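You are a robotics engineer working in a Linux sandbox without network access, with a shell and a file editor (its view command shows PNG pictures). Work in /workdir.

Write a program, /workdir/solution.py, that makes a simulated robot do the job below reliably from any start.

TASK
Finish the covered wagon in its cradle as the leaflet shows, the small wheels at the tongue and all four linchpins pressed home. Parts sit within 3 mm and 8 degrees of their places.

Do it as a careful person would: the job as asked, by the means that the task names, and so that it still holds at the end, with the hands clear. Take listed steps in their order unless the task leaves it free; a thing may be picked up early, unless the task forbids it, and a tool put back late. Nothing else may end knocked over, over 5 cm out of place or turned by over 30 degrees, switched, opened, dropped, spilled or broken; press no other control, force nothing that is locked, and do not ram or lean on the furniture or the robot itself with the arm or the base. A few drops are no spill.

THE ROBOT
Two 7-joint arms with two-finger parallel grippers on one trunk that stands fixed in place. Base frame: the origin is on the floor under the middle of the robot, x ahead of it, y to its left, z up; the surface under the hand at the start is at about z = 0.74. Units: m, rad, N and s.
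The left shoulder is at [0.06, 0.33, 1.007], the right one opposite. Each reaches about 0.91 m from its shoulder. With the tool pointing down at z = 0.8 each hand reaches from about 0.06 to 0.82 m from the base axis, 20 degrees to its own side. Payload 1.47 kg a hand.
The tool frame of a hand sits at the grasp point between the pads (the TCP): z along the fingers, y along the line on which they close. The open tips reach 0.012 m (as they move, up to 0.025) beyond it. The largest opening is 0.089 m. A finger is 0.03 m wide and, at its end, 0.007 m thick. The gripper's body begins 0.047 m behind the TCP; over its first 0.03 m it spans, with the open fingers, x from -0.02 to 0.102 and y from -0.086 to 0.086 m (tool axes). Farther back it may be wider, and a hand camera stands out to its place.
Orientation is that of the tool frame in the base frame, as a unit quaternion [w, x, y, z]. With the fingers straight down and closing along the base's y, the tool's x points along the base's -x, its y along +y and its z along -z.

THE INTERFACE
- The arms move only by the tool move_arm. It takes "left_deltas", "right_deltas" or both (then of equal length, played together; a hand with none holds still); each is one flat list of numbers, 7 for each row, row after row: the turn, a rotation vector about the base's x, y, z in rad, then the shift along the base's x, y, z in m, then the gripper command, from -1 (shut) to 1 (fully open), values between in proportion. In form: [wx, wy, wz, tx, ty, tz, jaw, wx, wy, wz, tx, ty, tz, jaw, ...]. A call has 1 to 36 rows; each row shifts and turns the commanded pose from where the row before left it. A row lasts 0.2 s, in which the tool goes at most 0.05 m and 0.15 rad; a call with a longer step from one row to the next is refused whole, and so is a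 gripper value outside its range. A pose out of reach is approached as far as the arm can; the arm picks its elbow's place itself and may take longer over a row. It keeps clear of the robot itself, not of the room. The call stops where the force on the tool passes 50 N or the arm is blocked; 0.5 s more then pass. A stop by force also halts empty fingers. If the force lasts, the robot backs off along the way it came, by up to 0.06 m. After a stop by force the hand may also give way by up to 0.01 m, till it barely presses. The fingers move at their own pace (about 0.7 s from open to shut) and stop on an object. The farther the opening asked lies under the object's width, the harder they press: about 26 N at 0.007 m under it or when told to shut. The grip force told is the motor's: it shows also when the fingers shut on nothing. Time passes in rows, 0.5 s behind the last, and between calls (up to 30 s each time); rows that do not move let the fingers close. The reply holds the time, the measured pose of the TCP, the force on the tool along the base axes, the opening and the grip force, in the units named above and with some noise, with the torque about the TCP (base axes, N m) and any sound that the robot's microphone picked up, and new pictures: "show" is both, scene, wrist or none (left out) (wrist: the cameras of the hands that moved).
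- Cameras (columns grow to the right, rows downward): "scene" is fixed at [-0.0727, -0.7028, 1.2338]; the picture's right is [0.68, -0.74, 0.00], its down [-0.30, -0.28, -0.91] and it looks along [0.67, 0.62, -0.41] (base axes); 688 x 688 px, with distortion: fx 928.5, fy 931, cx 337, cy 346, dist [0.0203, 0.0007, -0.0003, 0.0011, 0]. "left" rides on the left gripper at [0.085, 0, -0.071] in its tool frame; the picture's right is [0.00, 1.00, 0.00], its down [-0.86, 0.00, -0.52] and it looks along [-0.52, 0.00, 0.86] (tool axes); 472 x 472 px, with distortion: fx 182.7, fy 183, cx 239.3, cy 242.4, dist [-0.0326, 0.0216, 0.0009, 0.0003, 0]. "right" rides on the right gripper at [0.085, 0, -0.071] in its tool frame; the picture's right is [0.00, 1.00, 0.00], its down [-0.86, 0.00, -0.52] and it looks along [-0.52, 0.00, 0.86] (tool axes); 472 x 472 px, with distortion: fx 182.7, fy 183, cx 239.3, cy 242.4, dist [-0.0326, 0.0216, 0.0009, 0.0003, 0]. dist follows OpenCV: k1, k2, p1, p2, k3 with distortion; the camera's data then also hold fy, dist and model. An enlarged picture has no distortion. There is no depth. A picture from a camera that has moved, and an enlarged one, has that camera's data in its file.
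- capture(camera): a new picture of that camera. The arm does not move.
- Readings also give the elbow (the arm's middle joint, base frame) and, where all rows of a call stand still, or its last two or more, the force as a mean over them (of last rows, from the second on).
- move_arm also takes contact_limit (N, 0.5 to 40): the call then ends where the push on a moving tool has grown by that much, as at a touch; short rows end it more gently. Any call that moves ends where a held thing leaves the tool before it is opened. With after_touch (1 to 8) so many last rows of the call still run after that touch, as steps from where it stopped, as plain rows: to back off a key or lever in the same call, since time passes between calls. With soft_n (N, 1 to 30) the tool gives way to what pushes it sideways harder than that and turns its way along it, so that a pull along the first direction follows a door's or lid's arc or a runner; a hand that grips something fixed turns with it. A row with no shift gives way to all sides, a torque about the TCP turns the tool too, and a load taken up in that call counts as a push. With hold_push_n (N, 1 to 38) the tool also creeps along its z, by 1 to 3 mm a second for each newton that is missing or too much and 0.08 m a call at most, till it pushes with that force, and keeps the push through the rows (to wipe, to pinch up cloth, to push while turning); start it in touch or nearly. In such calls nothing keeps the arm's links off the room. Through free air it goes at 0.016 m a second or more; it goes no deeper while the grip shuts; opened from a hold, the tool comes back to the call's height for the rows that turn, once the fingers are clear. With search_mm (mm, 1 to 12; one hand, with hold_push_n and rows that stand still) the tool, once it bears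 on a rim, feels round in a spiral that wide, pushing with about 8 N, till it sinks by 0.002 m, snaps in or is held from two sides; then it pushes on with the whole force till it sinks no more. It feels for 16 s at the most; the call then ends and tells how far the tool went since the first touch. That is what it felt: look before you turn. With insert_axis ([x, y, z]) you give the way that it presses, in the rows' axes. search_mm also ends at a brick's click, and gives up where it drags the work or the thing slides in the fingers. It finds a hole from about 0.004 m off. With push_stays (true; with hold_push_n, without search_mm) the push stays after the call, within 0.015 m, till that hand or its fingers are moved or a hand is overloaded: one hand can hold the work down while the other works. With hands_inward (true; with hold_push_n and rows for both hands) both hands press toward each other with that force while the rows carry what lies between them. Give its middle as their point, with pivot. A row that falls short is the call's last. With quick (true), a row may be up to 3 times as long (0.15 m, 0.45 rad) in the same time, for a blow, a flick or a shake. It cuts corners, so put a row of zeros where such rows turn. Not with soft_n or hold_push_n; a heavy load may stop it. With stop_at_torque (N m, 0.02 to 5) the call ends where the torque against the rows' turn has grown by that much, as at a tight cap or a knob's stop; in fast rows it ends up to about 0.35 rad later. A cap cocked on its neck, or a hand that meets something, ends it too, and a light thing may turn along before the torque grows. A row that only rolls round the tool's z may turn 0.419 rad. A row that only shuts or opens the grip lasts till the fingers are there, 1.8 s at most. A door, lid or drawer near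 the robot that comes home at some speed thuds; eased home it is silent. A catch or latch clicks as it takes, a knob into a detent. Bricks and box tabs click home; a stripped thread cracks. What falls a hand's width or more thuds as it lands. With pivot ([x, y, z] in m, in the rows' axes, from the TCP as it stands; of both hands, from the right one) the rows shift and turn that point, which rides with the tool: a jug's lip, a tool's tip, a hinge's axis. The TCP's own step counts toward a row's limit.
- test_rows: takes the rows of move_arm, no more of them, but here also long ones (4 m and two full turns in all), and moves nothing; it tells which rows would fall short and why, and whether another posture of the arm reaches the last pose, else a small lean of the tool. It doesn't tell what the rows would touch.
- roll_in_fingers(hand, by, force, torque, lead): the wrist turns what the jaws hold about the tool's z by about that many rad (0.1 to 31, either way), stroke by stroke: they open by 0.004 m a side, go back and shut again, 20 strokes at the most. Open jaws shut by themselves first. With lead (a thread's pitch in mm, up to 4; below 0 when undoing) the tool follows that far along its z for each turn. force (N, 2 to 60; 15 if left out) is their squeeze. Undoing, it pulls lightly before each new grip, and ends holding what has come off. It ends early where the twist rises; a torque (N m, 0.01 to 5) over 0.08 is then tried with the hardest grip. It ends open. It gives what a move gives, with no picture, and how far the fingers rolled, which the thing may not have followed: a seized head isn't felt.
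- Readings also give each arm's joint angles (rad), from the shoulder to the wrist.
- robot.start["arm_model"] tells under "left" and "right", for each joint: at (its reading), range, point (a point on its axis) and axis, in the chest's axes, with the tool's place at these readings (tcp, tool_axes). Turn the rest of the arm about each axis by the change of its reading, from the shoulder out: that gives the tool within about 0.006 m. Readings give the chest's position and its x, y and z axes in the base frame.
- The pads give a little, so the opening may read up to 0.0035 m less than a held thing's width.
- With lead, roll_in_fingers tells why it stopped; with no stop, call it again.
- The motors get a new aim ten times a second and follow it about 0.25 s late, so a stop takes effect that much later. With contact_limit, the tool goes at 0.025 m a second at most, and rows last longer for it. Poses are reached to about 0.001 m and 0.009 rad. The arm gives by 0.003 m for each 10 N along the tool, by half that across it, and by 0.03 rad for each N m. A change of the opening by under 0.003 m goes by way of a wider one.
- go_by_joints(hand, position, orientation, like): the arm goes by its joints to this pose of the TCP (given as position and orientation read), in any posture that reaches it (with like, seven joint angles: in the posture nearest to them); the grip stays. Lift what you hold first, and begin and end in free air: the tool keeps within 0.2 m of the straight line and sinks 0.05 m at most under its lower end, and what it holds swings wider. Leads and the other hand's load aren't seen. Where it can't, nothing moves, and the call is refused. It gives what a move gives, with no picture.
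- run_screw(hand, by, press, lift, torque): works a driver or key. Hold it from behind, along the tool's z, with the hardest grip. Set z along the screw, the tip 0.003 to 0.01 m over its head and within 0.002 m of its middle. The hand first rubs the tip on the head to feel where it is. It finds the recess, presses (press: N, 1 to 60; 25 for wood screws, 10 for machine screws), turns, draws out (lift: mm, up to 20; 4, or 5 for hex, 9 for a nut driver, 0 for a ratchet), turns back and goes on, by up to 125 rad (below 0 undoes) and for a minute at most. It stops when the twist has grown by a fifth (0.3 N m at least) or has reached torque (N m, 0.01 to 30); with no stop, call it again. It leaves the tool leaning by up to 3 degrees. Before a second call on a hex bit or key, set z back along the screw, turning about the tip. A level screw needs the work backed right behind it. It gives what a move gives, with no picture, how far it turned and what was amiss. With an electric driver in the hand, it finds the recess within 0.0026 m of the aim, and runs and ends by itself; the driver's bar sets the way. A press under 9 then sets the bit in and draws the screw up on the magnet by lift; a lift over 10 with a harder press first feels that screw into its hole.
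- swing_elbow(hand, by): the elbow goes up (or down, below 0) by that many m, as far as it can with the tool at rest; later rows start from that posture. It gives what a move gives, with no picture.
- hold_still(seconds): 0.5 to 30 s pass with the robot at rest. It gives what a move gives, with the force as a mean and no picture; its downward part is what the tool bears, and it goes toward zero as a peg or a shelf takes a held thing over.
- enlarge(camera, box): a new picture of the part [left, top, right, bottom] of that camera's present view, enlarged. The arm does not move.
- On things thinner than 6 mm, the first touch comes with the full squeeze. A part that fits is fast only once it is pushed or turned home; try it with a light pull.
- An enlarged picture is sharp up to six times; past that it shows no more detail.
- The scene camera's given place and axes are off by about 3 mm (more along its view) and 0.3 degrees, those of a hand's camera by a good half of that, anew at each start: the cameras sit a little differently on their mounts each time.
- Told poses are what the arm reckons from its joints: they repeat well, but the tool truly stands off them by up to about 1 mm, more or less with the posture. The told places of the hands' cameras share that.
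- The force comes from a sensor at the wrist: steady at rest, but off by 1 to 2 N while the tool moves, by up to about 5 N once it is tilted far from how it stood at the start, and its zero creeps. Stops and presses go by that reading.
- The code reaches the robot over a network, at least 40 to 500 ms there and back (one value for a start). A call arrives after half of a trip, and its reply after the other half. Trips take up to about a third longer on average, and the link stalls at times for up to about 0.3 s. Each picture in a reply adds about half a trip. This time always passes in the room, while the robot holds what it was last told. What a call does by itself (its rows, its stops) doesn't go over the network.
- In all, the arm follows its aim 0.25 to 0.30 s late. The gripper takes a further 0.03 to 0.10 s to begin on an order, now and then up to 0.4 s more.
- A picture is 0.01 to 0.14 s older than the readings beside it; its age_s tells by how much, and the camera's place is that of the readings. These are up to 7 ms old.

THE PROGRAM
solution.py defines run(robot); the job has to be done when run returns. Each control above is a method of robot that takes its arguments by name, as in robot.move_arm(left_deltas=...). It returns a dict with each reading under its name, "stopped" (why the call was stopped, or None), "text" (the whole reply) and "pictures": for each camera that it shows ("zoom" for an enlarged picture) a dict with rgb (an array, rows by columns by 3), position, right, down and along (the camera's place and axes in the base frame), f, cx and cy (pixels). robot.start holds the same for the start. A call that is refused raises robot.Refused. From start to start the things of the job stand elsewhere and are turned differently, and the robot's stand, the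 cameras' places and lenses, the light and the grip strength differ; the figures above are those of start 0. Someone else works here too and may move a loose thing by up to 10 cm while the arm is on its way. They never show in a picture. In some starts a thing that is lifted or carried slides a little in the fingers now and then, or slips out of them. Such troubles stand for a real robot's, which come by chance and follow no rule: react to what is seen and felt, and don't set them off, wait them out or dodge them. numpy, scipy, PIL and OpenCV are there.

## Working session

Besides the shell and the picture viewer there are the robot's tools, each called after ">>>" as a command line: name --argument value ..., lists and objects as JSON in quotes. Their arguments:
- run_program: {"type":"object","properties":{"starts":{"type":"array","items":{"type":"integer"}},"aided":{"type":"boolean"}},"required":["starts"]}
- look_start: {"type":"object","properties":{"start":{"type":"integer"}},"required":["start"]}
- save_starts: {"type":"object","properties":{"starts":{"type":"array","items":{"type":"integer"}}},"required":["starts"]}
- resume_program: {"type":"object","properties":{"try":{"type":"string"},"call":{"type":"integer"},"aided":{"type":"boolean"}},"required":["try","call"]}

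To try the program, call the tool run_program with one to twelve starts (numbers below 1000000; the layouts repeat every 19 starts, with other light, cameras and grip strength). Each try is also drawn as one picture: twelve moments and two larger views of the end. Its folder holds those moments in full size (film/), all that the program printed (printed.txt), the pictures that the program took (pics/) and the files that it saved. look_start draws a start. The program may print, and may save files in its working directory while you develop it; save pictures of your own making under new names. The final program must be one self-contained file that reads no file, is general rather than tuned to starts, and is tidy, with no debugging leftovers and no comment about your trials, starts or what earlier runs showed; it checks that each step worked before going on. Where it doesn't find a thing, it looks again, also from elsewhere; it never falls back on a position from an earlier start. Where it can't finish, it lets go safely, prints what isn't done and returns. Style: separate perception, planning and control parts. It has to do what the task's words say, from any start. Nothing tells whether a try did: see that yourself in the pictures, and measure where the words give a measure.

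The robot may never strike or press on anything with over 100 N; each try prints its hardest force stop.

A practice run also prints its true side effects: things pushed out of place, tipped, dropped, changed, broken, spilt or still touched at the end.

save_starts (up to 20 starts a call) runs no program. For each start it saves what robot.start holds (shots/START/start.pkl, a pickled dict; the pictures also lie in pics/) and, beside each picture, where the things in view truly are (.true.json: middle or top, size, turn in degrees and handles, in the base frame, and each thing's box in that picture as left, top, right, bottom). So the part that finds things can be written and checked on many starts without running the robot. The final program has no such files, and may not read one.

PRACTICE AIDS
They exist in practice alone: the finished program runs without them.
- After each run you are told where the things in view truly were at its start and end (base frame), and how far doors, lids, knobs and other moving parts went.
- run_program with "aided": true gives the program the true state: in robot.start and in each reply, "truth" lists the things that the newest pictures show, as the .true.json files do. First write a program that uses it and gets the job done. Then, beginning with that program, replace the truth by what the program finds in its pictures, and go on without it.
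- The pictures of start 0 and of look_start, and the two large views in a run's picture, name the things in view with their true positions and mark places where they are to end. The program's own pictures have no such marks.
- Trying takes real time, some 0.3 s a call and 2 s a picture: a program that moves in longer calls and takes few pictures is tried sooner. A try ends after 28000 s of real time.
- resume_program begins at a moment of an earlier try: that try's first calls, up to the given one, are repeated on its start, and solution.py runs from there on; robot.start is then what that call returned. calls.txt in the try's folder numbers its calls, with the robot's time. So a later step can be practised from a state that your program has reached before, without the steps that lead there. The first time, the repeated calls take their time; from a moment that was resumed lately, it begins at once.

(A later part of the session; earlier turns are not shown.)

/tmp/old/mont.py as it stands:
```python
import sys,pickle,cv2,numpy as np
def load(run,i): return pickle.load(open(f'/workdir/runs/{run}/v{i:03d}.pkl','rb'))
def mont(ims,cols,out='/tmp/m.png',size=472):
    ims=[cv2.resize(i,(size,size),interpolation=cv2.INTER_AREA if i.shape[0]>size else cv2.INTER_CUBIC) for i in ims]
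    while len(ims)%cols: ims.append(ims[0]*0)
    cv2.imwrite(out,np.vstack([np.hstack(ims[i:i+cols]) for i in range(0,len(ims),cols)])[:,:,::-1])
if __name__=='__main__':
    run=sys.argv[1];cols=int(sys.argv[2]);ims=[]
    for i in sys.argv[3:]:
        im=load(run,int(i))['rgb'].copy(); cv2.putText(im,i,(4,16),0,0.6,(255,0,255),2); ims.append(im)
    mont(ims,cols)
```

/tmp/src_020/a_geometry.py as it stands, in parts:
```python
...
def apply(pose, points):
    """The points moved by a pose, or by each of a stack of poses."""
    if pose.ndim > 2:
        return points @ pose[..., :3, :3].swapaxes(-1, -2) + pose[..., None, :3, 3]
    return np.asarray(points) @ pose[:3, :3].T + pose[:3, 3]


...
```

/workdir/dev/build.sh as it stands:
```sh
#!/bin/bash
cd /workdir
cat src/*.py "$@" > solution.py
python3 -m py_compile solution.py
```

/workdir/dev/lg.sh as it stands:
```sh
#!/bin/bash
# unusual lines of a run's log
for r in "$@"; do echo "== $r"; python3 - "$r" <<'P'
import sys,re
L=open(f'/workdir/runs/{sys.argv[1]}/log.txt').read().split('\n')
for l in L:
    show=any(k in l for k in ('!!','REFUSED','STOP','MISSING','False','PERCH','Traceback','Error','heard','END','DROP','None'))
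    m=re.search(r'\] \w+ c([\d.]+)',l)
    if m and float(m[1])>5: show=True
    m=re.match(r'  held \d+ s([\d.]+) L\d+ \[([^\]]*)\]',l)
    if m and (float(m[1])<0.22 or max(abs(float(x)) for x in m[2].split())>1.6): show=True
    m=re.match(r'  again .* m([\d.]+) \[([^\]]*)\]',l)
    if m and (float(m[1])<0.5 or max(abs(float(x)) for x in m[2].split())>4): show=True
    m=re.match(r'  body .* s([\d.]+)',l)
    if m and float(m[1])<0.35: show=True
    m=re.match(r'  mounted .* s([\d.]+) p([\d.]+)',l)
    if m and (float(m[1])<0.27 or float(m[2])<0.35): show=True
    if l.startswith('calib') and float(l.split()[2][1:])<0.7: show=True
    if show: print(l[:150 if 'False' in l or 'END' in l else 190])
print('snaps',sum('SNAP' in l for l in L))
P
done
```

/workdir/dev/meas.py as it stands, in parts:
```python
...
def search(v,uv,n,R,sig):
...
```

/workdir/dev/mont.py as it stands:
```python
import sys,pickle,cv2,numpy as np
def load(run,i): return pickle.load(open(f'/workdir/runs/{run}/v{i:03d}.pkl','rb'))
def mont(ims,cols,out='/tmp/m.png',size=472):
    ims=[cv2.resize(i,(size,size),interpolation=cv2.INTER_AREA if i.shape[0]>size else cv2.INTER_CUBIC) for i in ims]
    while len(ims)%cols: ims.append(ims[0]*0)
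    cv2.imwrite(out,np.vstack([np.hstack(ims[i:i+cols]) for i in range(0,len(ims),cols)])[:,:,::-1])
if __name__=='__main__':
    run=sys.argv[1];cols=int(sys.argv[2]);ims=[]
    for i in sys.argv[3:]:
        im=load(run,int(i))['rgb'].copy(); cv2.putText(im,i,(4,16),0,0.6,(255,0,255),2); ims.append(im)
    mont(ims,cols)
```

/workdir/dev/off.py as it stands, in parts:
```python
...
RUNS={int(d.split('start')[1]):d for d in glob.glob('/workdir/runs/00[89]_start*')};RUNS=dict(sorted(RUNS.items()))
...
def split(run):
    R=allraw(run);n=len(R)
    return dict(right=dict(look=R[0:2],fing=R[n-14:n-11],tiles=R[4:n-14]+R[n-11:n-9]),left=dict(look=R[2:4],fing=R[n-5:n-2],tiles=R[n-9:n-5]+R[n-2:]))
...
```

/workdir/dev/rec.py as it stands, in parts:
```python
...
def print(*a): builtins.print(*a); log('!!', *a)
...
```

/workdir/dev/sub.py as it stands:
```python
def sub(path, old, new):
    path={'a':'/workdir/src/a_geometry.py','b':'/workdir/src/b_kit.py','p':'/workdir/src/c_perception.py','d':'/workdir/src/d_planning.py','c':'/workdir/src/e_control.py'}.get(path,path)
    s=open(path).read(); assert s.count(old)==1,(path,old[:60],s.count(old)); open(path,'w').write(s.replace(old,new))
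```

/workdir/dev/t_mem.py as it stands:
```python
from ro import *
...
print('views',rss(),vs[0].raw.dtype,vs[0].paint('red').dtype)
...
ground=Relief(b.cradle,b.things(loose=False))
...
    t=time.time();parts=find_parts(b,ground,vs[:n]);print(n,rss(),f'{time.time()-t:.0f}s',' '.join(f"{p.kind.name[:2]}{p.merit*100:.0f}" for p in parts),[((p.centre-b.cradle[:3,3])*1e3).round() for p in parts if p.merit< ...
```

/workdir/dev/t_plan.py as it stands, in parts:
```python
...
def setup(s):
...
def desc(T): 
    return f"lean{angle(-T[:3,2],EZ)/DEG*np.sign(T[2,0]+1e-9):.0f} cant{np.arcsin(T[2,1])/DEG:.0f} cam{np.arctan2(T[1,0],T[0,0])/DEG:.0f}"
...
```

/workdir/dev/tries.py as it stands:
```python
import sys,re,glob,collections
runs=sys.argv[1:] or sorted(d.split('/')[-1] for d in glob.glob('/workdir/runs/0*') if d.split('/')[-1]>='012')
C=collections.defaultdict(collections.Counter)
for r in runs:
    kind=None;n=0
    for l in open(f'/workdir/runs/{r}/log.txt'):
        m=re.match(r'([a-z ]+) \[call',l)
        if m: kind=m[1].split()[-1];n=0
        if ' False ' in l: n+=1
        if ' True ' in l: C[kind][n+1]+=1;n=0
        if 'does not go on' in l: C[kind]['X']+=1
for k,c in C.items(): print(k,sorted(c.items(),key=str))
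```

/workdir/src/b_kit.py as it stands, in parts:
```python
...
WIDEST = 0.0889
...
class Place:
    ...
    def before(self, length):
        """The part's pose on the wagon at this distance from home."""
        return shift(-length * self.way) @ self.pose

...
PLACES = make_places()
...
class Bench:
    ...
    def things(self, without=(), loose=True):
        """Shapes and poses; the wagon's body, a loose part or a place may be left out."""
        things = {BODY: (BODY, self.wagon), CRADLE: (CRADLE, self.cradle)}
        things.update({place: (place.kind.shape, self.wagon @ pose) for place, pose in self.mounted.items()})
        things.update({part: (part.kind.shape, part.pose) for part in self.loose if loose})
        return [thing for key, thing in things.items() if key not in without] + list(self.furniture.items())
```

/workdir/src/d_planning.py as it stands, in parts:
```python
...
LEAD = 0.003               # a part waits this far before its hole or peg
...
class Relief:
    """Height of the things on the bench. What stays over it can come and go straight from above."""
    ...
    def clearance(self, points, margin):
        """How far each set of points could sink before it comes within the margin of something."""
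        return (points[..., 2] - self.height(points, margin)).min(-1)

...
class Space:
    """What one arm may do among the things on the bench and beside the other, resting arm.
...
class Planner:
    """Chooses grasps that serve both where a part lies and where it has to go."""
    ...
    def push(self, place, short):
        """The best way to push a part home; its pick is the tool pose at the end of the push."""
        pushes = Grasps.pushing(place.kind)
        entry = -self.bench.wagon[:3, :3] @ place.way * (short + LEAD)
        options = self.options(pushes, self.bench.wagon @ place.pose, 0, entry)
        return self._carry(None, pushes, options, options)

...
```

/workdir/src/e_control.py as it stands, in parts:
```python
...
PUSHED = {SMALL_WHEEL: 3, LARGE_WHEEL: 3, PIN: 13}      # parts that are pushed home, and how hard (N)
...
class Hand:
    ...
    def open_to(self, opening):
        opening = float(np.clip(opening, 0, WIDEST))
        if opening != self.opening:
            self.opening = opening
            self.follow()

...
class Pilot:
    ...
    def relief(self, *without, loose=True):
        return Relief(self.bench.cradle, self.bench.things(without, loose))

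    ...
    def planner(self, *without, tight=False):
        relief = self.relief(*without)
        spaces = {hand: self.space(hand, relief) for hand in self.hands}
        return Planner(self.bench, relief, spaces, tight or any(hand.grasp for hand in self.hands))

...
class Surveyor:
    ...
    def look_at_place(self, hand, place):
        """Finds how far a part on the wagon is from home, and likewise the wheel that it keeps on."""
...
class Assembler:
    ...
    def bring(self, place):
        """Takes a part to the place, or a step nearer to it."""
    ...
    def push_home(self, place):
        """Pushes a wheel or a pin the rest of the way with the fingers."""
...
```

View /workdir/runs/022_start104/film.png

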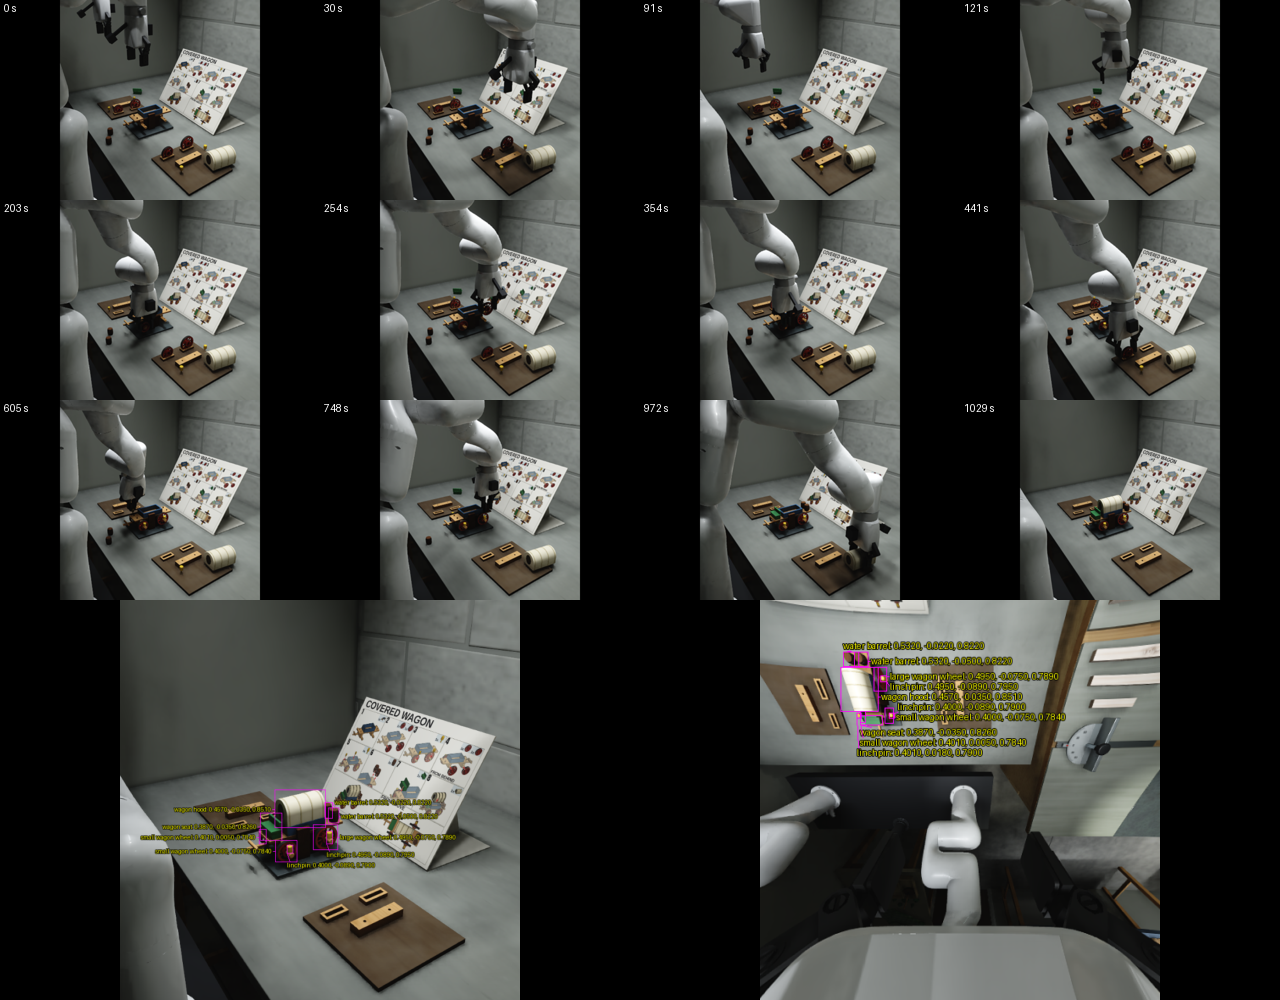

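```bash
cd /workdir; grep -n "mounted.*wheel" runs/022_start112/log.txt | cut -c1-140; ls runs/022_start112 | grep -v '^v[0-9]'; ls start0 start0/pics shots | head -40
```

```text
13:  mounted left front wheel 26 s0.46 p0.63 L372 [ -0.3 -14.9  -0.3][ 0.0  0.0 -0.1]
15:  mounted left front wheel 27 s0.42 p0.51 L170 [-0.1  0.2 -0.1][ 0.9 -0.1  0.9]
24:  mounted left rear wheel 34 s0.58 p0.65 L410 [ -0.4 -14.1  -0.2][ 0.6  0.2 -0.0]
26:  mounted left rear wheel 35 s0.52 p0.58 L314 [-0.1 -0.3 -0.3][-0.0  0.2 -1.0]
35:  mounted left front wheel 42 s0.39 p0.57 L210 [-0.1 -0.7  0.0][0.2 0.1 0.1]
45:  mounted left rear wheel 49 s0.42 p0.78 L363 [-0.2 -2.0 -0.3][-0.5  0.1  0.4]
60:  mounted right front wheel 60 s0.39 p0.67 L370 [-0.2 13.5 -0.1][-0.0 -0.0  0.2]
62:  mounted right front wheel 61 s0.34 p0.53 L167 [ 0.1 -0.2 -0.1][-0.7 -0.0 -0.1]
71:  mounted right rear wheel 68 s0.51 p0.72 L395 [-0.4 14.4 -0.5][-0.6  0.0  0.1]
73:  mounted right rear wheel 69 s0.47 p0.57 L307 [-0.1 -0.5 -0.3][-1.5 -0.0  0.2]
82:  mounted right front wheel 76 s0.47 p0.65 L354 [-0.0  1.6  0.3][ 0.5 -0.1 -0.1]
92:  mounted right rear wheel 83 s0.38 p0.72 L257 [-0.2  1.3 -0.0][ 0.3  0.0 -0.3]
107:  mounted left front wheel 93 s0.42 p0.64 L864 [-0.1 -2.8 -0.5][-0.4 -0.0  0.1]
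108:  mounted left rear wheel 93 s0.48 p0.72 L1007 [-0.1 -2.1 -0.8][-0.2 -0.3 -0.1]
111:  mounted right front wheel 93 s0.40 p0.59 L872 [ 0.4  2.0 -0.4][0.5 0.1 0.3]
112:  mounted right rear wheel 93 s0.45 p0.68 L1016 [ 0.4  0.8 -0.6][0.6 0.4 0.1]
145:  mounted left front wheel 134 s0.44 p0.66 L737 [ 0.0 -3.0 -0.5][-0.5  0.1 -0.2]
146:  mounted left rear wheel 134 s0.48 p0.75 L971 [ 0.3 -2.6 -0.2][-0.2  0.4 -0.1]
149:  mounted right front wheel 134 s0.41 p0.66 L742 [-0.2  2.2 -0.2][ 0.5 -0.3 -0.1]
150:  mounted right rear wheel 134 s0.45 p0.69 L973 [-0.1  1.2 -0.3][ 0.4  0.1 -0.2]
calls.txt
cases.pkl
film
film.png
log.txt
pics
printed.txt
solution.py
shots:
0
1
10
11
12
13
14
15
16
17
18
2
3
4
5
6
7
8
9

start0:
pics

start0/pics:
000_left.json
000_left.png
000_right.json
000_right.png
000_scene.json
000_scene.png
```

```bash
cd /workdir/dev; cat t_push2.py; echo ----; cat t_push7.py; echo; grep -h "mounted.*wheel" ../runs/02[02]_*/log.txt ../runs/019_*/log.txt | awk '{print}' | python3 -c "
import sys,re,numpy as np
v=[]
for l in sys.stdin:
    m=re.search(r'L(\d+) \[([^\]]*)\]',l)
    if int(m[1])>600: v.append(abs(float(m[2].split()[1])))
v=np.array(v);print(len(v),np.histogram(v,np.arange(0,4,0.4)))
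"
```

```text
from t_plan import *
def job(s):
    b,arms,links=setup(s);b.loose=[p for p in b.loose if p.kind not in (SMALL_WHEEL,LARGE_WHEEL,PIN)];o=f'{s}:'
    for p in PLACES[:8]: b.mounted[p]=p.pose
    for w in [p for p in PLACES if p.keeper]:
        for ps in (0.005,0.007):
            b.mounted[w]=w.before(0.005);b.mounted[w.keeper]=w.keeper.before(ps)
            r=Relief(b.cradle,b.things([w]));P=Planner(b,r,{n:Space(arms[n],r,links['left' if n=='right' else 'right'],[]) for n in arms},False)
            m=P.push(w,0.005);o+=' NONE' if m is None else f' {m.hand[0]}{m.cost:.0f}w{m.grasp.widths[0]*1e3:.0f}'
        b.mounted[w]=w.pose;b.mounted[w.keeper]=w.keeper.pose
    return o
from multiprocessing import Pool
for o in Pool(2).imap(job,list(RUNS)): print(o,flush=True)
----
from t_plan import *
b,arms,links=setup(7)
for p in PLACES[:8]: b.mounted[p]=p.pose
b.loose=[]
place=PLACES[5]
r=Relief(b.cradle,b.things([place]));pl=Planner(b,r,{n:Space(arms[n],r,links['left' if n=='right' else 'right'],[]) for n in arms},False)
g=Grasps.pushing(place.kind)
pose=b.wagon@place.pose
entry=-b.wagon[:3,:3]@place.way*(0.003+LEAD)
for k in range(len(g.held)):
    for tw in place.kind.twins:
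        T=pose@tw@inverse(g.held[k])
        if angle(-T[:3,2],EZ)<STEEPEST and abs(np.arcsin(T[2,1]))<25*DEG:
            w=g.widths[k];c=[s.postures(T[None],0.06)[1][0].round(1) for s in pl.spaces.values()]
            if np.isfinite(c).any(): print(k,w,desc(T),pl._crowding(T[None],w,0),pl._crowding(withdrawn(T[None],0.02),w,0),pl._crowding(shift(entry)@T[None],w,0),c)

106 (array([ 4, 11, 21, 13, 21, 22, 12,  2,  0]), array([0. , 0.4, 0.8, 1.2, 1.6, 2. , 2.4, 2.8, 3.2, 3.6]))
```

```bash
cd /workdir/dev; export OMP_NUM_THREADS=1 OPENBLAS_NUM_THREADS=1; cat > t_push3.py <<'E'
from t_plan import *
def job(s):
    b,arms,links=setup(s);b.loose=[];o=f'{s}:'
    for n in (8,12):
        for p in PLACES[:n]: b.mounted[p]=p.pose
        for w in [p for p in PLACES if p.keeper]:
            b.mounted[w]=w.before(0.0025)
            r=Relief(b.cradle,b.things([w]));P=Planner(b,r,{n:Space(arms[n],r,links['left' if n=='right' else 'right'],[]) for n in arms},False)
            m=P.push(w,0.0025);o+=' NONE' if m is None else f' {m.hand[0]}{m.cost:.0f}w{m.grasp.widths[0]*1e3:.0f}({desc(m.pick).split()[0][4:]})'
            b.mounted[w]=w.pose
        o+=' |'
    return o
from multiprocessing import Pool
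for o in Pool(2).imap(job,list(RUNS)): print(o,flush=True)
E
time python3 t_push3.py
```

```text
0: r6w16(15) r6w16(15) r6w16(15) l7w16(15) | r7w16(30) r7w16(30) l8w16(30) l8w16(30) |
1: r6w16(15) r6w16(15) r6w16(15) l7w16(15) | r7w16(30) r7w16(30) r7w16(30) l8w16(30) |
3: r7w16(15) r6w16(15) r7w16(15) r6w16(15) | r8w16(30) r7w16(30) r8w16(30) l8w16(30) |
4: r7w16(15) r6w16(15) r7w16(15) r6w16(15) | r8w16(30) r7w16(30) r8w16(30) l8w16(30) |
5: r7w16(15) r6w16(15) r7w16(15) r6w16(15) | r8w16(30) r7w16(30) r8w16(30) r7w16(30) |
6: r6w16(15) r6w16(15) r7w16(15) l7w16(15) | r8w16(30) r7w16(30) l8w16(30) l8w16(30) |
7: r6w16(15) r8w16(15) l7w16(15) NONE | r7w16(30) r9w16(30) l8w16(30) NONE |
8: r6w16(15) r7w16(15) l7w16(15) l8w16(30) | r7w16(30) r7w16(30) l8w16(30) l8w16(30) |
9: r7w16(15) r6w16(15) r7w16(15) r6w16(15) | r8w16(30) r7w16(30) r8w16(30) l8w16(30) |
10: r6w16(15) r6w16(15) r7w16(15) l7w16(15) | r7w16(30) r7w16(30) l8w16(30) l8w16(30) |
11: r7w16(15) r6w16(15) r7w16(15) r6w16(15) | r8w16(30) r7w16(30) r8w16(30) l8w16(30) |
12: r6w16(15) r6w16(15) r6w16(15) l7w16(15) | r7w16(30) r7w16(30) l8w16(30) l8w16(30) |
13: r6w16(15) r6w16(15) r6w16(15) r6w16(15) | r7w16(30) r7w16(30) r8w16(30) r8w16(30) |
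16: r6w16(15) r6w16(15) r6w16(15) r6w16(15) | r7w16(30) r7w16(30) r8w16(30) r8w16(30) |
17: r6w16(15) r6w16(15) r7w16(15) l7w16(15) | r8w16(30) r7w16(30) l8w16(30) l8w16(30) |
real	0m9.123s
user	0m14.888s
sys	0m1.396s
```

```bash
cd /workdir/dev; rm -rf /tmp/src_022; cp -r ../src /tmp/src_022; python3 - <<'E'
from sub import sub
sub('c','''        self.attempts, self.pressed, self.touched = collections.Counter(), set(), False
''','''        self.attempts, self.pressed, self.touched = collections.Counter(), set(), False
        self.slack = [place for place in PLACES if place.keeper]
''')
sub('c','''                    self.push_home(place)
                else:
                    self.bring(place)
''','''                    self.push_home(place)
                elif self.slack and place.kind not in PUSHED:
                    self.snug_up()
                else:
                    self.bring(place)
''')
sub('c','''        hand.open_to(WIDEST)
        self.surveyor.look_at_place(hand, place)


def resistance''','''        hand.open_to(WIDEST)
        self.surveyor.look_at_place(hand, place)

    def snug_up(self):
        """Pushes the wheels home once more, where they can be reached: they creep out as the pins are pressed."""
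        while self.slack:
            place = self.slack.pop()
            if self.pilot.planner(place).push(place, LEAD):
                self.push_home(place)


def resistance''')
E
./build.sh dev/rec.py; cat sub.py; awk 'length>120' ../src/*.py | wc -l
```

```text
def sub(path, old, new):
    path={'a':'/workdir/src/a_geometry.py','b':'/workdir/src/b_kit.py','p':'/workdir/src/c_perception.py','d':'/workdir/src/d_planning.py','c':'/workdir/src/e_control.py'}.get(path,path)
    s=open(path).read(); assert s.count(old)==1,(path,old[:60],s.count(old)); open(path,'w').write(s.replace(old,new))
0
```

>>> run_program --starts '[113,114,115,117,121]'

```text
start 113: the program ran to its end; ended at 957 s after 653 calls; force stops 0; side effects: none; picture: runs/023_start113/film.png
truly, at the start (base frame, m): small wagon wheel middle [0.498, 0.105, 0.772], turned 0.0 degrees; large wagon wheel middle [0.588, 0.103, 0.777], turned 178.0 degrees; water barrel middle [0.359, 0.175, 0.754], turned 93.0 degrees; wagon seat middle [0.676, 0.373, 0.758], turned 60.0 degrees; small wagon wheel middle [0.494, -0.248, 0.772], turned -5.0 degrees; large wagon wheel middle [0.584, -0.253, 0.777], turned 177.0 degrees; water barrel middle [0.376, -0.361, 0.754], turned -132.0 degrees; wagon hood middle [0.372, -0.206, 0.77], turned 56.0 degrees; linchpin middle [0.454, 0.124, 0.762], turned -173.0 degrees; linchpin middle [0.52, 0.188, 0.762], turned -169.0 degrees; linchpin middle [0.474, -0.342, 0.762], turned 22.0 degrees; linchpin middle [0.639, -0.316, 0.753], turned -73.0 degrees; wagon body middle [0.539, -0.035, 0.803], turned -90.0 degrees; wagon cradle middle [0.55, -0.035, 0.781], turned -90.0 degrees; seat and wheel board middle [0.547, 0.174, 0.753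], turned -91.0 degrees; hood and wheel board middle [0.538, -0.321, 0.753], turned -93.0 degrees
truly, at the end (base frame, m): small wagon wheel middle [0.5, -0.073, 0.784], turned -2.0 degrees; large wagon wheel middle [0.596, 0.004, 0.789], turned 0.0 degrees; water barrel middle [0.632, -0.049, 0.822], turned -117.0 degrees; wagon seat middle [0.486, -0.035, 0.826], turned -90.0 degrees; small wagon wheel middle [0.5, 0.004, 0.784], turned 180.0 degrees; large wagon wheel middle [0.595, -0.073, 0.789], turned 180.0 degrees; water barrel middle [0.632, -0.021, 0.822], turned 91.0 degrees; wagon hood middle [0.557, -0.035, 0.851], turned 90.0 degrees; linchpin middle [0.5, -0.088, 0.79], turned -23.0 degrees; linchpin middle [0.501, 0.019, 0.79], turned -169.0 degrees; linchpin middle [0.595, -0.089, 0.795], turned -9.0 degrees; linchpin middle [0.596, 0.018, 0.795], turned 78.0 degrees
truly, parts that move: mitre lock knob turns from 0 (shut) to 120 (open) degrees: -0 at the start, -0 to -0 on the way, -0 at the end; mitre gauge head turns from 0 (shut) to 60 (open) degrees: -0 at the start, -0 to -0 on the way, -0 at the end

start 114: the program ran to its end; ended at 1025 s after 667 calls; force stops 0; side effects: none; picture: runs/023_start114/film.png
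truly, at the start (base frame, m): small wagon wheel middle [0.51, 0.147, 0.772], turned 2.0 degrees; large wagon wheel middle [0.6, 0.148, 0.777], turned -180.0 degrees; water barrel middle [0.587, 0.063, 0.754], turned -171.0 degrees; wagon seat middle [0.391, 0.085, 0.758], turned 42.0 degrees; small wagon wheel middle [0.482, -0.21, 0.772], turned -2.0 degrees; large wagon wheel middle [0.572, -0.21, 0.777], turned -180.0 degrees; water barrel middle [0.427, -0.171, 0.754], turned 66.0 degrees; wagon hood middle [0.375, -0.275, 0.77], turned 95.0 degrees; linchpin middle [0.507, 0.186, 0.762], turned -128.0 degrees; linchpin middle [0.557, 0.275, 0.755], turned -12.0 degrees; linchpin middle [0.482, -0.289, 0.762], turned 135.0 degrees; linchpin middle [0.632, -0.363, 0.753], turned 52.0 degrees; wagon body middle [0.539, -0.035, 0.803], turned -90.0 degrees; wagon cradle middle [0.55, -0.035, 0.781], turned -90.0 degrees; seat and wheel board middle [0.557, 0.218, 0.753], turned -89.0 degrees; hood and wheel board middle [0.53, -0.28, 0.753], turned -90.0 degrees
truly, at the end (base frame, m): small wagon wheel middle [0.5, -0.073, 0.784], turned -1.0 degrees; large wagon wheel middle [0.595, 0.003, 0.789], turned 180.0 degrees; water barrel middle [0.632, -0.022, 0.822], turned 174.0 degrees; wagon seat middle [0.487, -0.035, 0.826], turned -91.0 degrees; small wagon wheel middle [0.5, 0.003, 0.784], turned 180.0 degrees; large wagon wheel middle [0.594, -0.074, 0.789], turned 180.0 degrees; water barrel middle [0.631, -0.049, 0.822], turned 23.0 degrees; wagon hood middle [0.555, -0.036, 0.851], turned -90.0 degrees; linchpin middle [0.5, 0.018, 0.79], turned 53.0 degrees; linchpin middle [0.595, 0.018, 0.795], turned -82.0 degrees; linchpin middle [0.499, -0.089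, 0.79], turned 165.0 degrees; linchpin middle [0.594, -0.089, 0.795], turned 23.0 degrees

start 115: the program ran to its end; ended at 875 s after 646 calls; force stops 0; side effects: none; picture: runs/023_start115/film.png
truly, at the start (base frame, m): small wagon wheel middle [0.484, 0.061, 0.772], turned 8.0 degrees; large wagon wheel middle [0.573, 0.072, 0.777], turned -174.0 degrees; water barrel middle [0.499, 0.205, 0.763], turned -10.0 degrees; wagon seat middle [0.415, 0.306, 0.758], turned 132.0 degrees; small wagon wheel middle [0.482, -0.26, 0.772], turned -2.0 degrees; large wagon wheel middle [0.572, -0.26, 0.777], turned -180.0 degrees; water barrel middle [0.703, -0.276, 0.754], turned 62.0 degrees; wagon hood middle [0.46, -0.529, 0.77], turned 158.0 degrees; linchpin middle [0.444, 0.111, 0.762], turned 44.0 degrees; linchpin middle [0.601, 0.185, 0.762], turned -79.0 degrees; linchpin middle [0.438, -0.35, 0.762], turned -136.0 degrees; linchpin middle [0.536, -0.336, 0.762], turned 16.0 degrees; wagon body middle [0.539, -0.085, 0.803], turned -90.0 degrees; wagon cradle middle [0.55, -0.085, 0.781], turned -90.0 degrees; hood and wheel board middle [0.53, -0.33, 0.753], turned -90.0 degrees; seat and wheel board middle [0.523, 0.136, 0.753], turned -83.0 degrees
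truly, at the end (base frame, m): small wagon wheel middle [0.5, -0.124, 0.784], turned -1.0 degrees; large wagon wheel middle [0.594, -0.046, 0.789], turned -180.0 degrees; water barrel middle [0.632, -0.071, 0.822], turned 34.0 degrees; wagon seat middle [0.486, -0.085, 0.826], turned -90.0 degrees; small wagon wheel middle [0.5, -0.047, 0.784], turned 0.0 degrees; large wagon wheel middle [0.594, -0.123, 0.789], turned 0.0 degrees; water barrel middle [0.631, -0.099, 0.822], turned -148.0 degrees; wagon hood middle [0.556, -0.085, 0.851], turned -90.0 degrees; linchpin middle [0.5, -0.138, 0.79], turned 106.0 degrees; linchpin middle [0.5, -0.031, 0.79], turned 174.0 degrees; linchpin middle [0.595, -0.138, 0.795], turned 165.0 degrees; linchpin middle [0.595, -0.031, 0.795], turned -165.0 degrees

start 117: the program ran to its end; ended at 1037 s after 660 calls; force stops 0; side effects: none; picture: runs/023_start117/film.png
truly, at the start (base frame, m): small wagon wheel middle [0.392, 0.143, 0.772], turned 1.0 degrees; large wagon wheel middle [0.482, 0.142, 0.777], turned 179.0 degrees; water barrel middle [0.267, 0.001, 0.754], turned -61.0 degrees; wagon seat middle [0.366, 0.073, 0.758], turned -114.0 degrees; small wagon wheel middle [0.397, -0.176, 0.772], turned -2.0 degrees; large wagon wheel middle [0.487, -0.176, 0.777], turned -180.0 degrees; water barrel middle [0.327, -0.223, 0.754], turned -8.0 degrees; wagon hood middle [0.288, -0.347, 0.767], turned 3.0 degrees; linchpin middle [0.379, 0.214, 0.762], turned 0.0 degrees; linchpin middle [0.51, 0.219, 0.762], turned -43.0 degrees; linchpin middle [0.395, -0.318, 0.762], turned -140.0 degrees; linchpin middle [0.532, -0.251, 0.762], turned -47.0 degrees; wagon body middle [0.439, -0.035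, 0.803], turned -90.0 degrees; wagon cradle middle [0.45, -0.035, 0.781], turned -90.0 degrees; seat and wheel board middle [0.441, 0.212, 0.753], turned -91.0 degrees; hood and wheel board middle [0.445, -0.246, 0.753], turned -90.0 degrees
truly, at the end (base frame, m): small wagon wheel middle [0.4, 0.004, 0.784], turned 1.0 degrees; large wagon wheel middle [0.495, -0.073, 0.789], turned -1.0 degrees; water barrel middle [0.532, -0.049, 0.822], turned 103.0 degrees; wagon seat middle [0.387, -0.035, 0.826], turned -90.0 degrees; small wagon wheel middle [0.4, -0.073, 0.784], turned -180.0 degrees; large wagon wheel middle [0.495, 0.004, 0.789], turned -179.0 degrees; water barrel middle [0.531, -0.021, 0.822], turned -98.0 degrees; wagon hood middle [0.456, -0.034, 0.851], turned -90.0 degrees; linchpin middle [0.4, -0.088, 0.79], turned 104.0 degrees; linchpin middle [0.495, 0.019, 0.795], turned 32.0 degrees; linchpin middle [0.4, 0.019, 0.79], turned -51.0 degrees; linchpin middle [0.495, -0.088, 0.795], turned -77.0 degrees
truly, parts that move: mitre lock knob turns from 0 (shut) to 120 (open) degrees: -0 at the start, -0 to -0 on the way, -0 at the end; mitre gauge head turns from 0 (shut) to 60 (open) degrees: -0 at the start, -0 to -0 on the way, -0 at the end

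start 121: the program ran to its end; ended at 882 s after 650 calls; force stops 0; side effects: none; picture: runs/023_start121/film.png
truly, at the start (base frame, m): small wagon wheel middle [0.632, 0.09, 0.772], turned 2.0 degrees; large wagon wheel middle [0.722, 0.09, 0.777], turned 179.0 degrees; water barrel middle [0.809, 0.152, 0.754], turned -85.0 degrees; wagon seat middle [0.521, 0.243, 0.758], turned -173.0 degrees; small wagon wheel middle [0.635, -0.235, 0.772], turned -2.0 degrees; large wagon wheel middle [0.725, -0.236, 0.777], turned 180.0 degrees; water barrel middle [0.535, -0.065, 0.754], turned 96.0 degrees; wagon hood middle [0.521, -0.231, 0.77], turned -33.0 degrees; linchpin middle [0.552, 0.148, 0.753], turned 12.0 degrees; linchpin middle [0.708, 0.148, 0.765], turned -90.0 degrees; linchpin middle [0.61, -0.4, 0.762], turned 151.0 degrees; linchpin middle [0.731, -0.383, 0.762], turned -179.0 degrees; wagon body middle [0.689, -0.085, 0.803], turned -90.0 degrees; wagon cradle middle [0.7, -0.085, 0.781], turned -90.0 degrees; hood and wheel board middle [0.682, -0.305, 0.753], turned -91.0 degrees
truly, at the end (base frame, m): small wagon wheel middle [0.65, -0.046, 0.784], turned 0.0 degrees; large wagon wheel middle [0.745, -0.046, 0.789], turned 0.0 degrees; water barrel middle [0.781, -0.07, 0.822], turned 155.0 degrees; wagon seat middle [0.636, -0.085, 0.826], turned -90.0 degrees; small wagon wheel middle [0.65, -0.123, 0.784], turned 180.0 degrees; large wagon wheel middle [0.745, -0.123, 0.789], turned -1.0 degrees; water barrel middle [0.782, -0.099, 0.822], turned 170.0 degrees; wagon hood middle [0.706, -0.085, 0.851], turned 90.0 degrees; linchpin middle [0.65, -0.031, 0.79], turned 87.0 degrees; linchpin middle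 [0.745, -0.031, 0.796], turned -30.0 degrees; linchpin middle [0.65, -0.138, 0.79], turned 135.0 degrees; linchpin middle [0.745, -0.138, 0.796], turned -88.0 degrees
```

```bash
cd /workdir/dev; R=$(ls ../runs | grep ^023); ./lg.sh $R 2>&1 | cut -c1-200 | head -70; python3 tries.py $R; for r in $R; do echo $r; grep "mounted.*wheel" ../runs/$r/log.txt | tail -12 | python3 -c "
import sys,re
print(' '.join(re.search(r'L(\d+) \[([^\]]*)\]',l)[2].split()[1] for l in sys.stdin))"; done
```

```text
== 023_start113
END 653 2078 cpu 110 MB 529 {'go_by_joints': [60.0, 386.0, 250.0], 'move_arm': [473.0, 1363.0, 707.0], 'enlarge': [120.0, 204.0, 0.0]}
snaps 4
== 023_start114
right rear linchpin [call 383, 1129s] left c9.5 short0 lean60 cant-0 cam79 held [-8.1  0.0 28.6] at [  6.9 311.1  15.0]
 10.8:0.1/0.9a0.5 10.5:2.3/1.1a0.8 9.9:3.8/1.4a0.7 7.5:0.2/1.7a1.2 7.3:0.1/0.7a0.8 5.8:-0.3/0.5a0.8 5.4:-0.0/0.4 3.6:-0.1/0.4 2.3:0.4/0.2 2.3:4.2/0.8 
END 667 2111 cpu 114 MB 534 {'go_by_joints': [57.0, 318.0, 246.0], 'move_arm': [486.0, 1445.0, 779.0], 'enlarge': [124.0, 218.0, 0.0]}
snaps 4
== 023_start115
END 646 1817 cpu 112 MB 531 {'go_by_joints': [59.0, 334.0, 245.0], 'move_arm': [467.0, 1196.0, 629.0], 'enlarge': [120.0, 170.0, 0.0]}
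snaps 4
== 023_start117
  again [88, 89] m0.48 [0.7 1.0 0.0][-0.0 -0.0  1.3] low0.0 tw1
hood [call 580, 1775s] left c9.7 short0 PERCH lean38 cant0 cam-87 held [ 0.0 -0.0 11.8] at [-160.8 -312.9   27.0]
END 660 2061 cpu 120 MB 528 {'go_by_joints': [65.0, 363.0, 273.0], 'move_arm': [472.0, 1359.0, 764.0], 'enlarge': [123.0, 205.0, 0.0]}
snaps 4
== 023_start121
right rear linchpin [call 384, 992s] right c11.4 short7 lean30 cant-0 cam30 held [-17.4   0.0  28.6] at [  8.7 233.7  24.7]
right barrel [call 504, 1315s] left c7.8 short0 PERCH lean22 cant0 cam-16 held [-1.5  0.0 19.6] at [109.4 235.0  14.0]
END 650 1763 cpu 120 MB 601 {'go_by_joints': [52.0, 311.0, 228.0], 'move_arm': [477.0, 1162.0, 654.0], 'enlarge': [121.0, 168.0, 0.0]}
snaps 4
wheel [(1, 20)]
linchpin [(1, 20)]
barrel [(1, 10)]
seat [(1, 5)]
hood [(1, 4), (2, 1)]
023_start113
0.2 1.2 1.6 0.6 -2.8 -0.1 -2.7 -0.4 -0.5 -0.2 0.4 1.2
023_start114
-0.1 0.1 1.2 0.2 -1.5 -0.5 -1.5 -0.4 -0.4 -0.3 0.2 0.3
023_start115
1.9 1.0 1.4 0.3 -2.1 -0.3 -2.5 -1.5 -1.7 -0.4 -0.1 0.9
023_start117
1.4 0.5 1.6 0.1 -1.0 -0.3 -2.2 -0.8 -0.9 -0.8 0.4 0.5
023_start121
1.9 1.3 1.8 -0.1 -2.2 -0.4 -2.7 -0.2 -0.0 -0.5 0.6 0.9
```

```bash
cd /workdir/dev; cat t_mem.py; grep -h END ../runs/019_*/log.txt | cut -c1-60; python3 -c "
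import pickle;r=pickle.load(open('../runs/023_start113/v010.pkl','rb'));print(r['picture']['rgb'].shape, r['picture'].keys())
import resource;print(resource.getrusage(0).ru_maxrss//1024)"; export OMP_NUM_THREADS=1 OPENBLAS_NUM_THREADS=1; python3 -c "
from ro import *
import resource;print('after import',resource.getrusage(0).ru_maxrss//1024)"
```

```text
from ro import *
import resource,time
run=sys.argv[1];c=[c for c in cases(run) if c['f']=='parts'][-1];b=B(c['bench']);print('start',rss())
first=c['views'][0];vs=[V(run,n) for n in range(first,first+48)]
print('views',rss(),vs[0].raw.dtype,vs[0].paint('red').dtype)
for side in BOARDS: find_board(side,b.cradle,vs)
print('boards',rss())
ground=Relief(b.cradle,b.things(loose=False))
for n in (16,32,48):
    t=time.time();parts=find_parts(b,ground,vs[:n]);print(n,rss(),f'{time.time()-t:.0f}s',' '.join(f"{p.kind.name[:2]}{p.merit*100:.0f}" for p in parts),[((p.centre-b.cradle[:3,3])*1e3).round() for p in parts if p.merit<0.5])
END 715 1497 cpu 178 {'go_by_joints': [84.0, 282.0, 366.0], 
END 619 1337 cpu 134 {'go_by_joints': [68.0, 320.0, 259.0], 
END 772 1825 cpu 186 {'go_by_joints': [57.0, 224.0, 327.0], 
END 570 1245 cpu 128 {'go_by_joints': [41.0, 147.0, 195.0], 
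END 664 1432 cpu 135 {'go_by_joints': [67.0, 206.0, 249.0], 
END 602 1289 cpu 131 {'go_by_joints': [54.0, 178.0, 241.0], 
END 606 1365 cpu 132 {'go_by_joints': [64.0, 201.0, 238.0], 
END 590 1348 cpu 132 {'go_by_joints': [50.0, 179.0, 239.0], 
(472, 472, 3) dict_keys(['position', 'right', 'down', 'along', 'f', 'cx', 'cy', 'age_s', 'rgb'])
28
after import 98
```

```bash
cd /workdir/dev; export OMP_NUM_THREADS=1 OPENBLAS_NUM_THREADS=1; python3 - <<'E'
from sub import sub
sub('d','''        passed = np.flatnonzero(self.relief.clearance(apply(tools, tips), least) > least)
        for chunk in np.array_split(passed, len(passed) // 2000 + 1):
            chunk = chunk[self.relief.clearance(apply(tools[chunk], rest), 0.01 + 2 * least) > 0.003 + 2 * least]
''','''        for chunk in np.array_split(np.arange(len(tools)), len(tools) // 400 + 1):
            chunk = chunk[self.relief.clearance(apply(tools[chunk], tips), least) > least]
            chunk = chunk[self.relief.clearance(apply(tools[chunk], rest), 0.01 + 2 * least) > 0.003 + 2 * least]
''')
E
python3 t_mem2.py 023_start113
```

```text
start (89, 98)
views                        now 54 peak 65 rss (153, 153) 0.3s
wagon                        now 54 peak 63 rss (153, 153) 0.4s
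boards                       now 79 peak 113 rss (199, 205) 3.5s
relief                       now 97 peak 105 rss (216, 216) 0.0s
parts                        now 133 peak 198 rss (267, 294) 32.0s
every left front wheel       now 4 peak 9 rss (196, 294) 0.1s
direct left front wheel      now 4 peak 123 rss (196, 299) 1.3s
every left rear wheel        now 4 peak 10 rss (196, 299) 0.1s
direct left rear wheel       now 5 peak 129 rss (196, 299) 1.5s
every left front linchpin    now 5 peak 7 rss (196, 299) 0.2s
direct left front linchpin   now 5 peak 119 rss (196, 309) 2.1s
every left barrel            now 6 peak 11 rss (197, 309) 0.2s
direct left barrel           now 6 peak 129 rss (197, 309) 3.1s
every seat                   now 7 peak 10 rss (197, 309) 0.4s
direct seat                  now 7 peak 117 rss (197, 309) 0.8s
every hood                   now 8 peak 13 rss (197, 309) 0.7s
direct hood                  now 8 peak 118 rss (197, 309) 0.8s
detour                       now 8 peak 126 rss (197, 309) 7.3s
```

```bash
cd /workdir/dev; export OMP_NUM_THREADS=1 OPENBLAS_NUM_THREADS=1; cat drop.py; echo ----; cat plan1.py; echo ----; python3 t_plan.py 2>&1 | tail -16
```

```text
# ---- development only: lets go of some parts on the way, to practise the recovery ----
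_DROPS = {}
_put_on, _swing_to, _look_in = Assembler.put_on, Hand.swing_to, Surveyor.look_in_hand
def _drop(hand, where):
    _G['armed'] = None
    log('DROP', hand.part.kind.name, where, _rel(hand.part.kind.centre(hand.pose @ hand.grasp.held[0])))
    jaw = min(1, 2 * (hand.width + 0.012) / WIDEST - 1)
    hand.robot.move_arm(**{f"{hand.name}_deltas": [0, 0, 0, 0, 0, 0, jaw] * 4})
    hand.follow(rest=4)
def put_on(self, hand, place, short):
    if not _DROPS:
        key = round(float(hand.robot.start['left_position'][0]), 4)
        _DROPS.update(_PLAN.get(key, _PLAN[None]), done=None)
    _G['armed'] = _DROPS.pop(place.name, None)
    if _G['armed'] == 'lift': _drop(hand, 'lift')
    return _put_on(self, hand, place, short)
def swing_to(self, joints, splits=2):
    if isinstance(_G.get('armed'), float) and self.grasp:
        _swing_to(self, self.joints + _G['armed'] * (joints - self.joints))
        _drop(self, 'mid')
    return _swing_to(self, joints, splits)
def look_in_hand(self, hand):
    if _G.get('armed'): _drop(hand, 'over')
    return _look_in(self, hand)
Assembler.put_on, Hand.swing_to, Surveyor.look_in_hand = put_on, swing_to, look_in_hand
----
_PLAN = {None: {},
 0.3454: {"left rear wheel": 0.35, "right rear linchpin": 0.35, "hood": 0.6},
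 0.4211: {"right front wheel": 0.7, "right rear linchpin": 0.7, "seat": 'over'},
 0.3982: {"left front wheel": 'over', "right barrel": 0.85, "seat": 0.3}}
----
0: r0+3 r0+3 r3+0 r3+0 r0+3 l1+3 r3+0 (d15)l10+0 r0+2 r1+2 r0! r1+2
1: r0+3 r0+3 r3+0 r3+0 r0+3 r0+3 l3+0 r5+0 r0+2 r1+2 l1! r0+2
3: r0+3 r0+3 r3+0 r3+0 r1+3 r0+3 r3+0 l3+0 r0+2 l1+2 r0! Dr10+3
4: r0+3 r0+3 r3+0 r3+0 r0+3 r0+3 r3+0 r4+0 r0+2 r0+2 r5! r2+3
5: r0+3 r0+3 r3+0 r3+0 r1+3 r0+3 r3+0 r3+0 r1+2 l1+2 r0! r0+2
6: r0+3 r0+3 r3+0 r3+0 r0+3 l1+3 l3+0 Dl16+0 r0+2 l1+2 l1! r0+2
7: r0+3 r2+4 r3+0 r4+0 l1+3 l4+8 r3+0 (d20)r9s+1 r1+2 D[8]l8+3 l1! r1+2
8: r0+3 r1+3 r3+0 r3+0 l1+3 l2+4 l3+0 l6+0 r1+2 l3+2 r0! r1+2
9: r0+3 r0+3 r3+0 r3+0 r1+3 r0+3 r3+0 r3+0 r0+2 r0+2 l1! r0+3
10: r0+3 r0+3 r3+0 r3+0 r1+3 l1+3 l3+0 (d15)l11+0 r0+2 l1+2 l1! r0+2
11: r0+3 r0+3 r3+0 r3+0 r0+3 r0+3 l3+0 Dr18+0 r0+2 r1+2 r0! r0+3
12: r0+3 r0+3 r3+0 r3+0 r0+3 l1+3 l3+0 r4+0 r0+2 Dl13+2 l1! r0+2
13: r0+3 r0+3 r3+0 r3+0 r0+3 r0+3 r4+0 Dr23+0 r0+2 r1+2 l1! r0+2
16: r0+3 r0+3 r3+0 r3+0 r0+3 r0+3 r3+0 l4+0 r0+2 r0+2 r0! r0+2
17: r0+3 r0+3 r3+0 l3+0 r0+3 l1+3 r3+0 r4+0 r0+2 r1+2 r0! r0+2
```

```bash
cd /workdir; dev/build.sh; wc -l solution.py; awk 'length>120' solution.py | wc -l; grep -n "open(\|pickle\|truth\|development\|TODO" solution.py; python3 -m pyflakes solution.py 2>&1 | head; md5sum solution.py; cp solution.py /tmp/final_a.py
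```

```text
2241 solution.py
0
python3.13: No module named pyflakes
b9905ccef4c1392f29eee0f32c2718ea  solution.py
```

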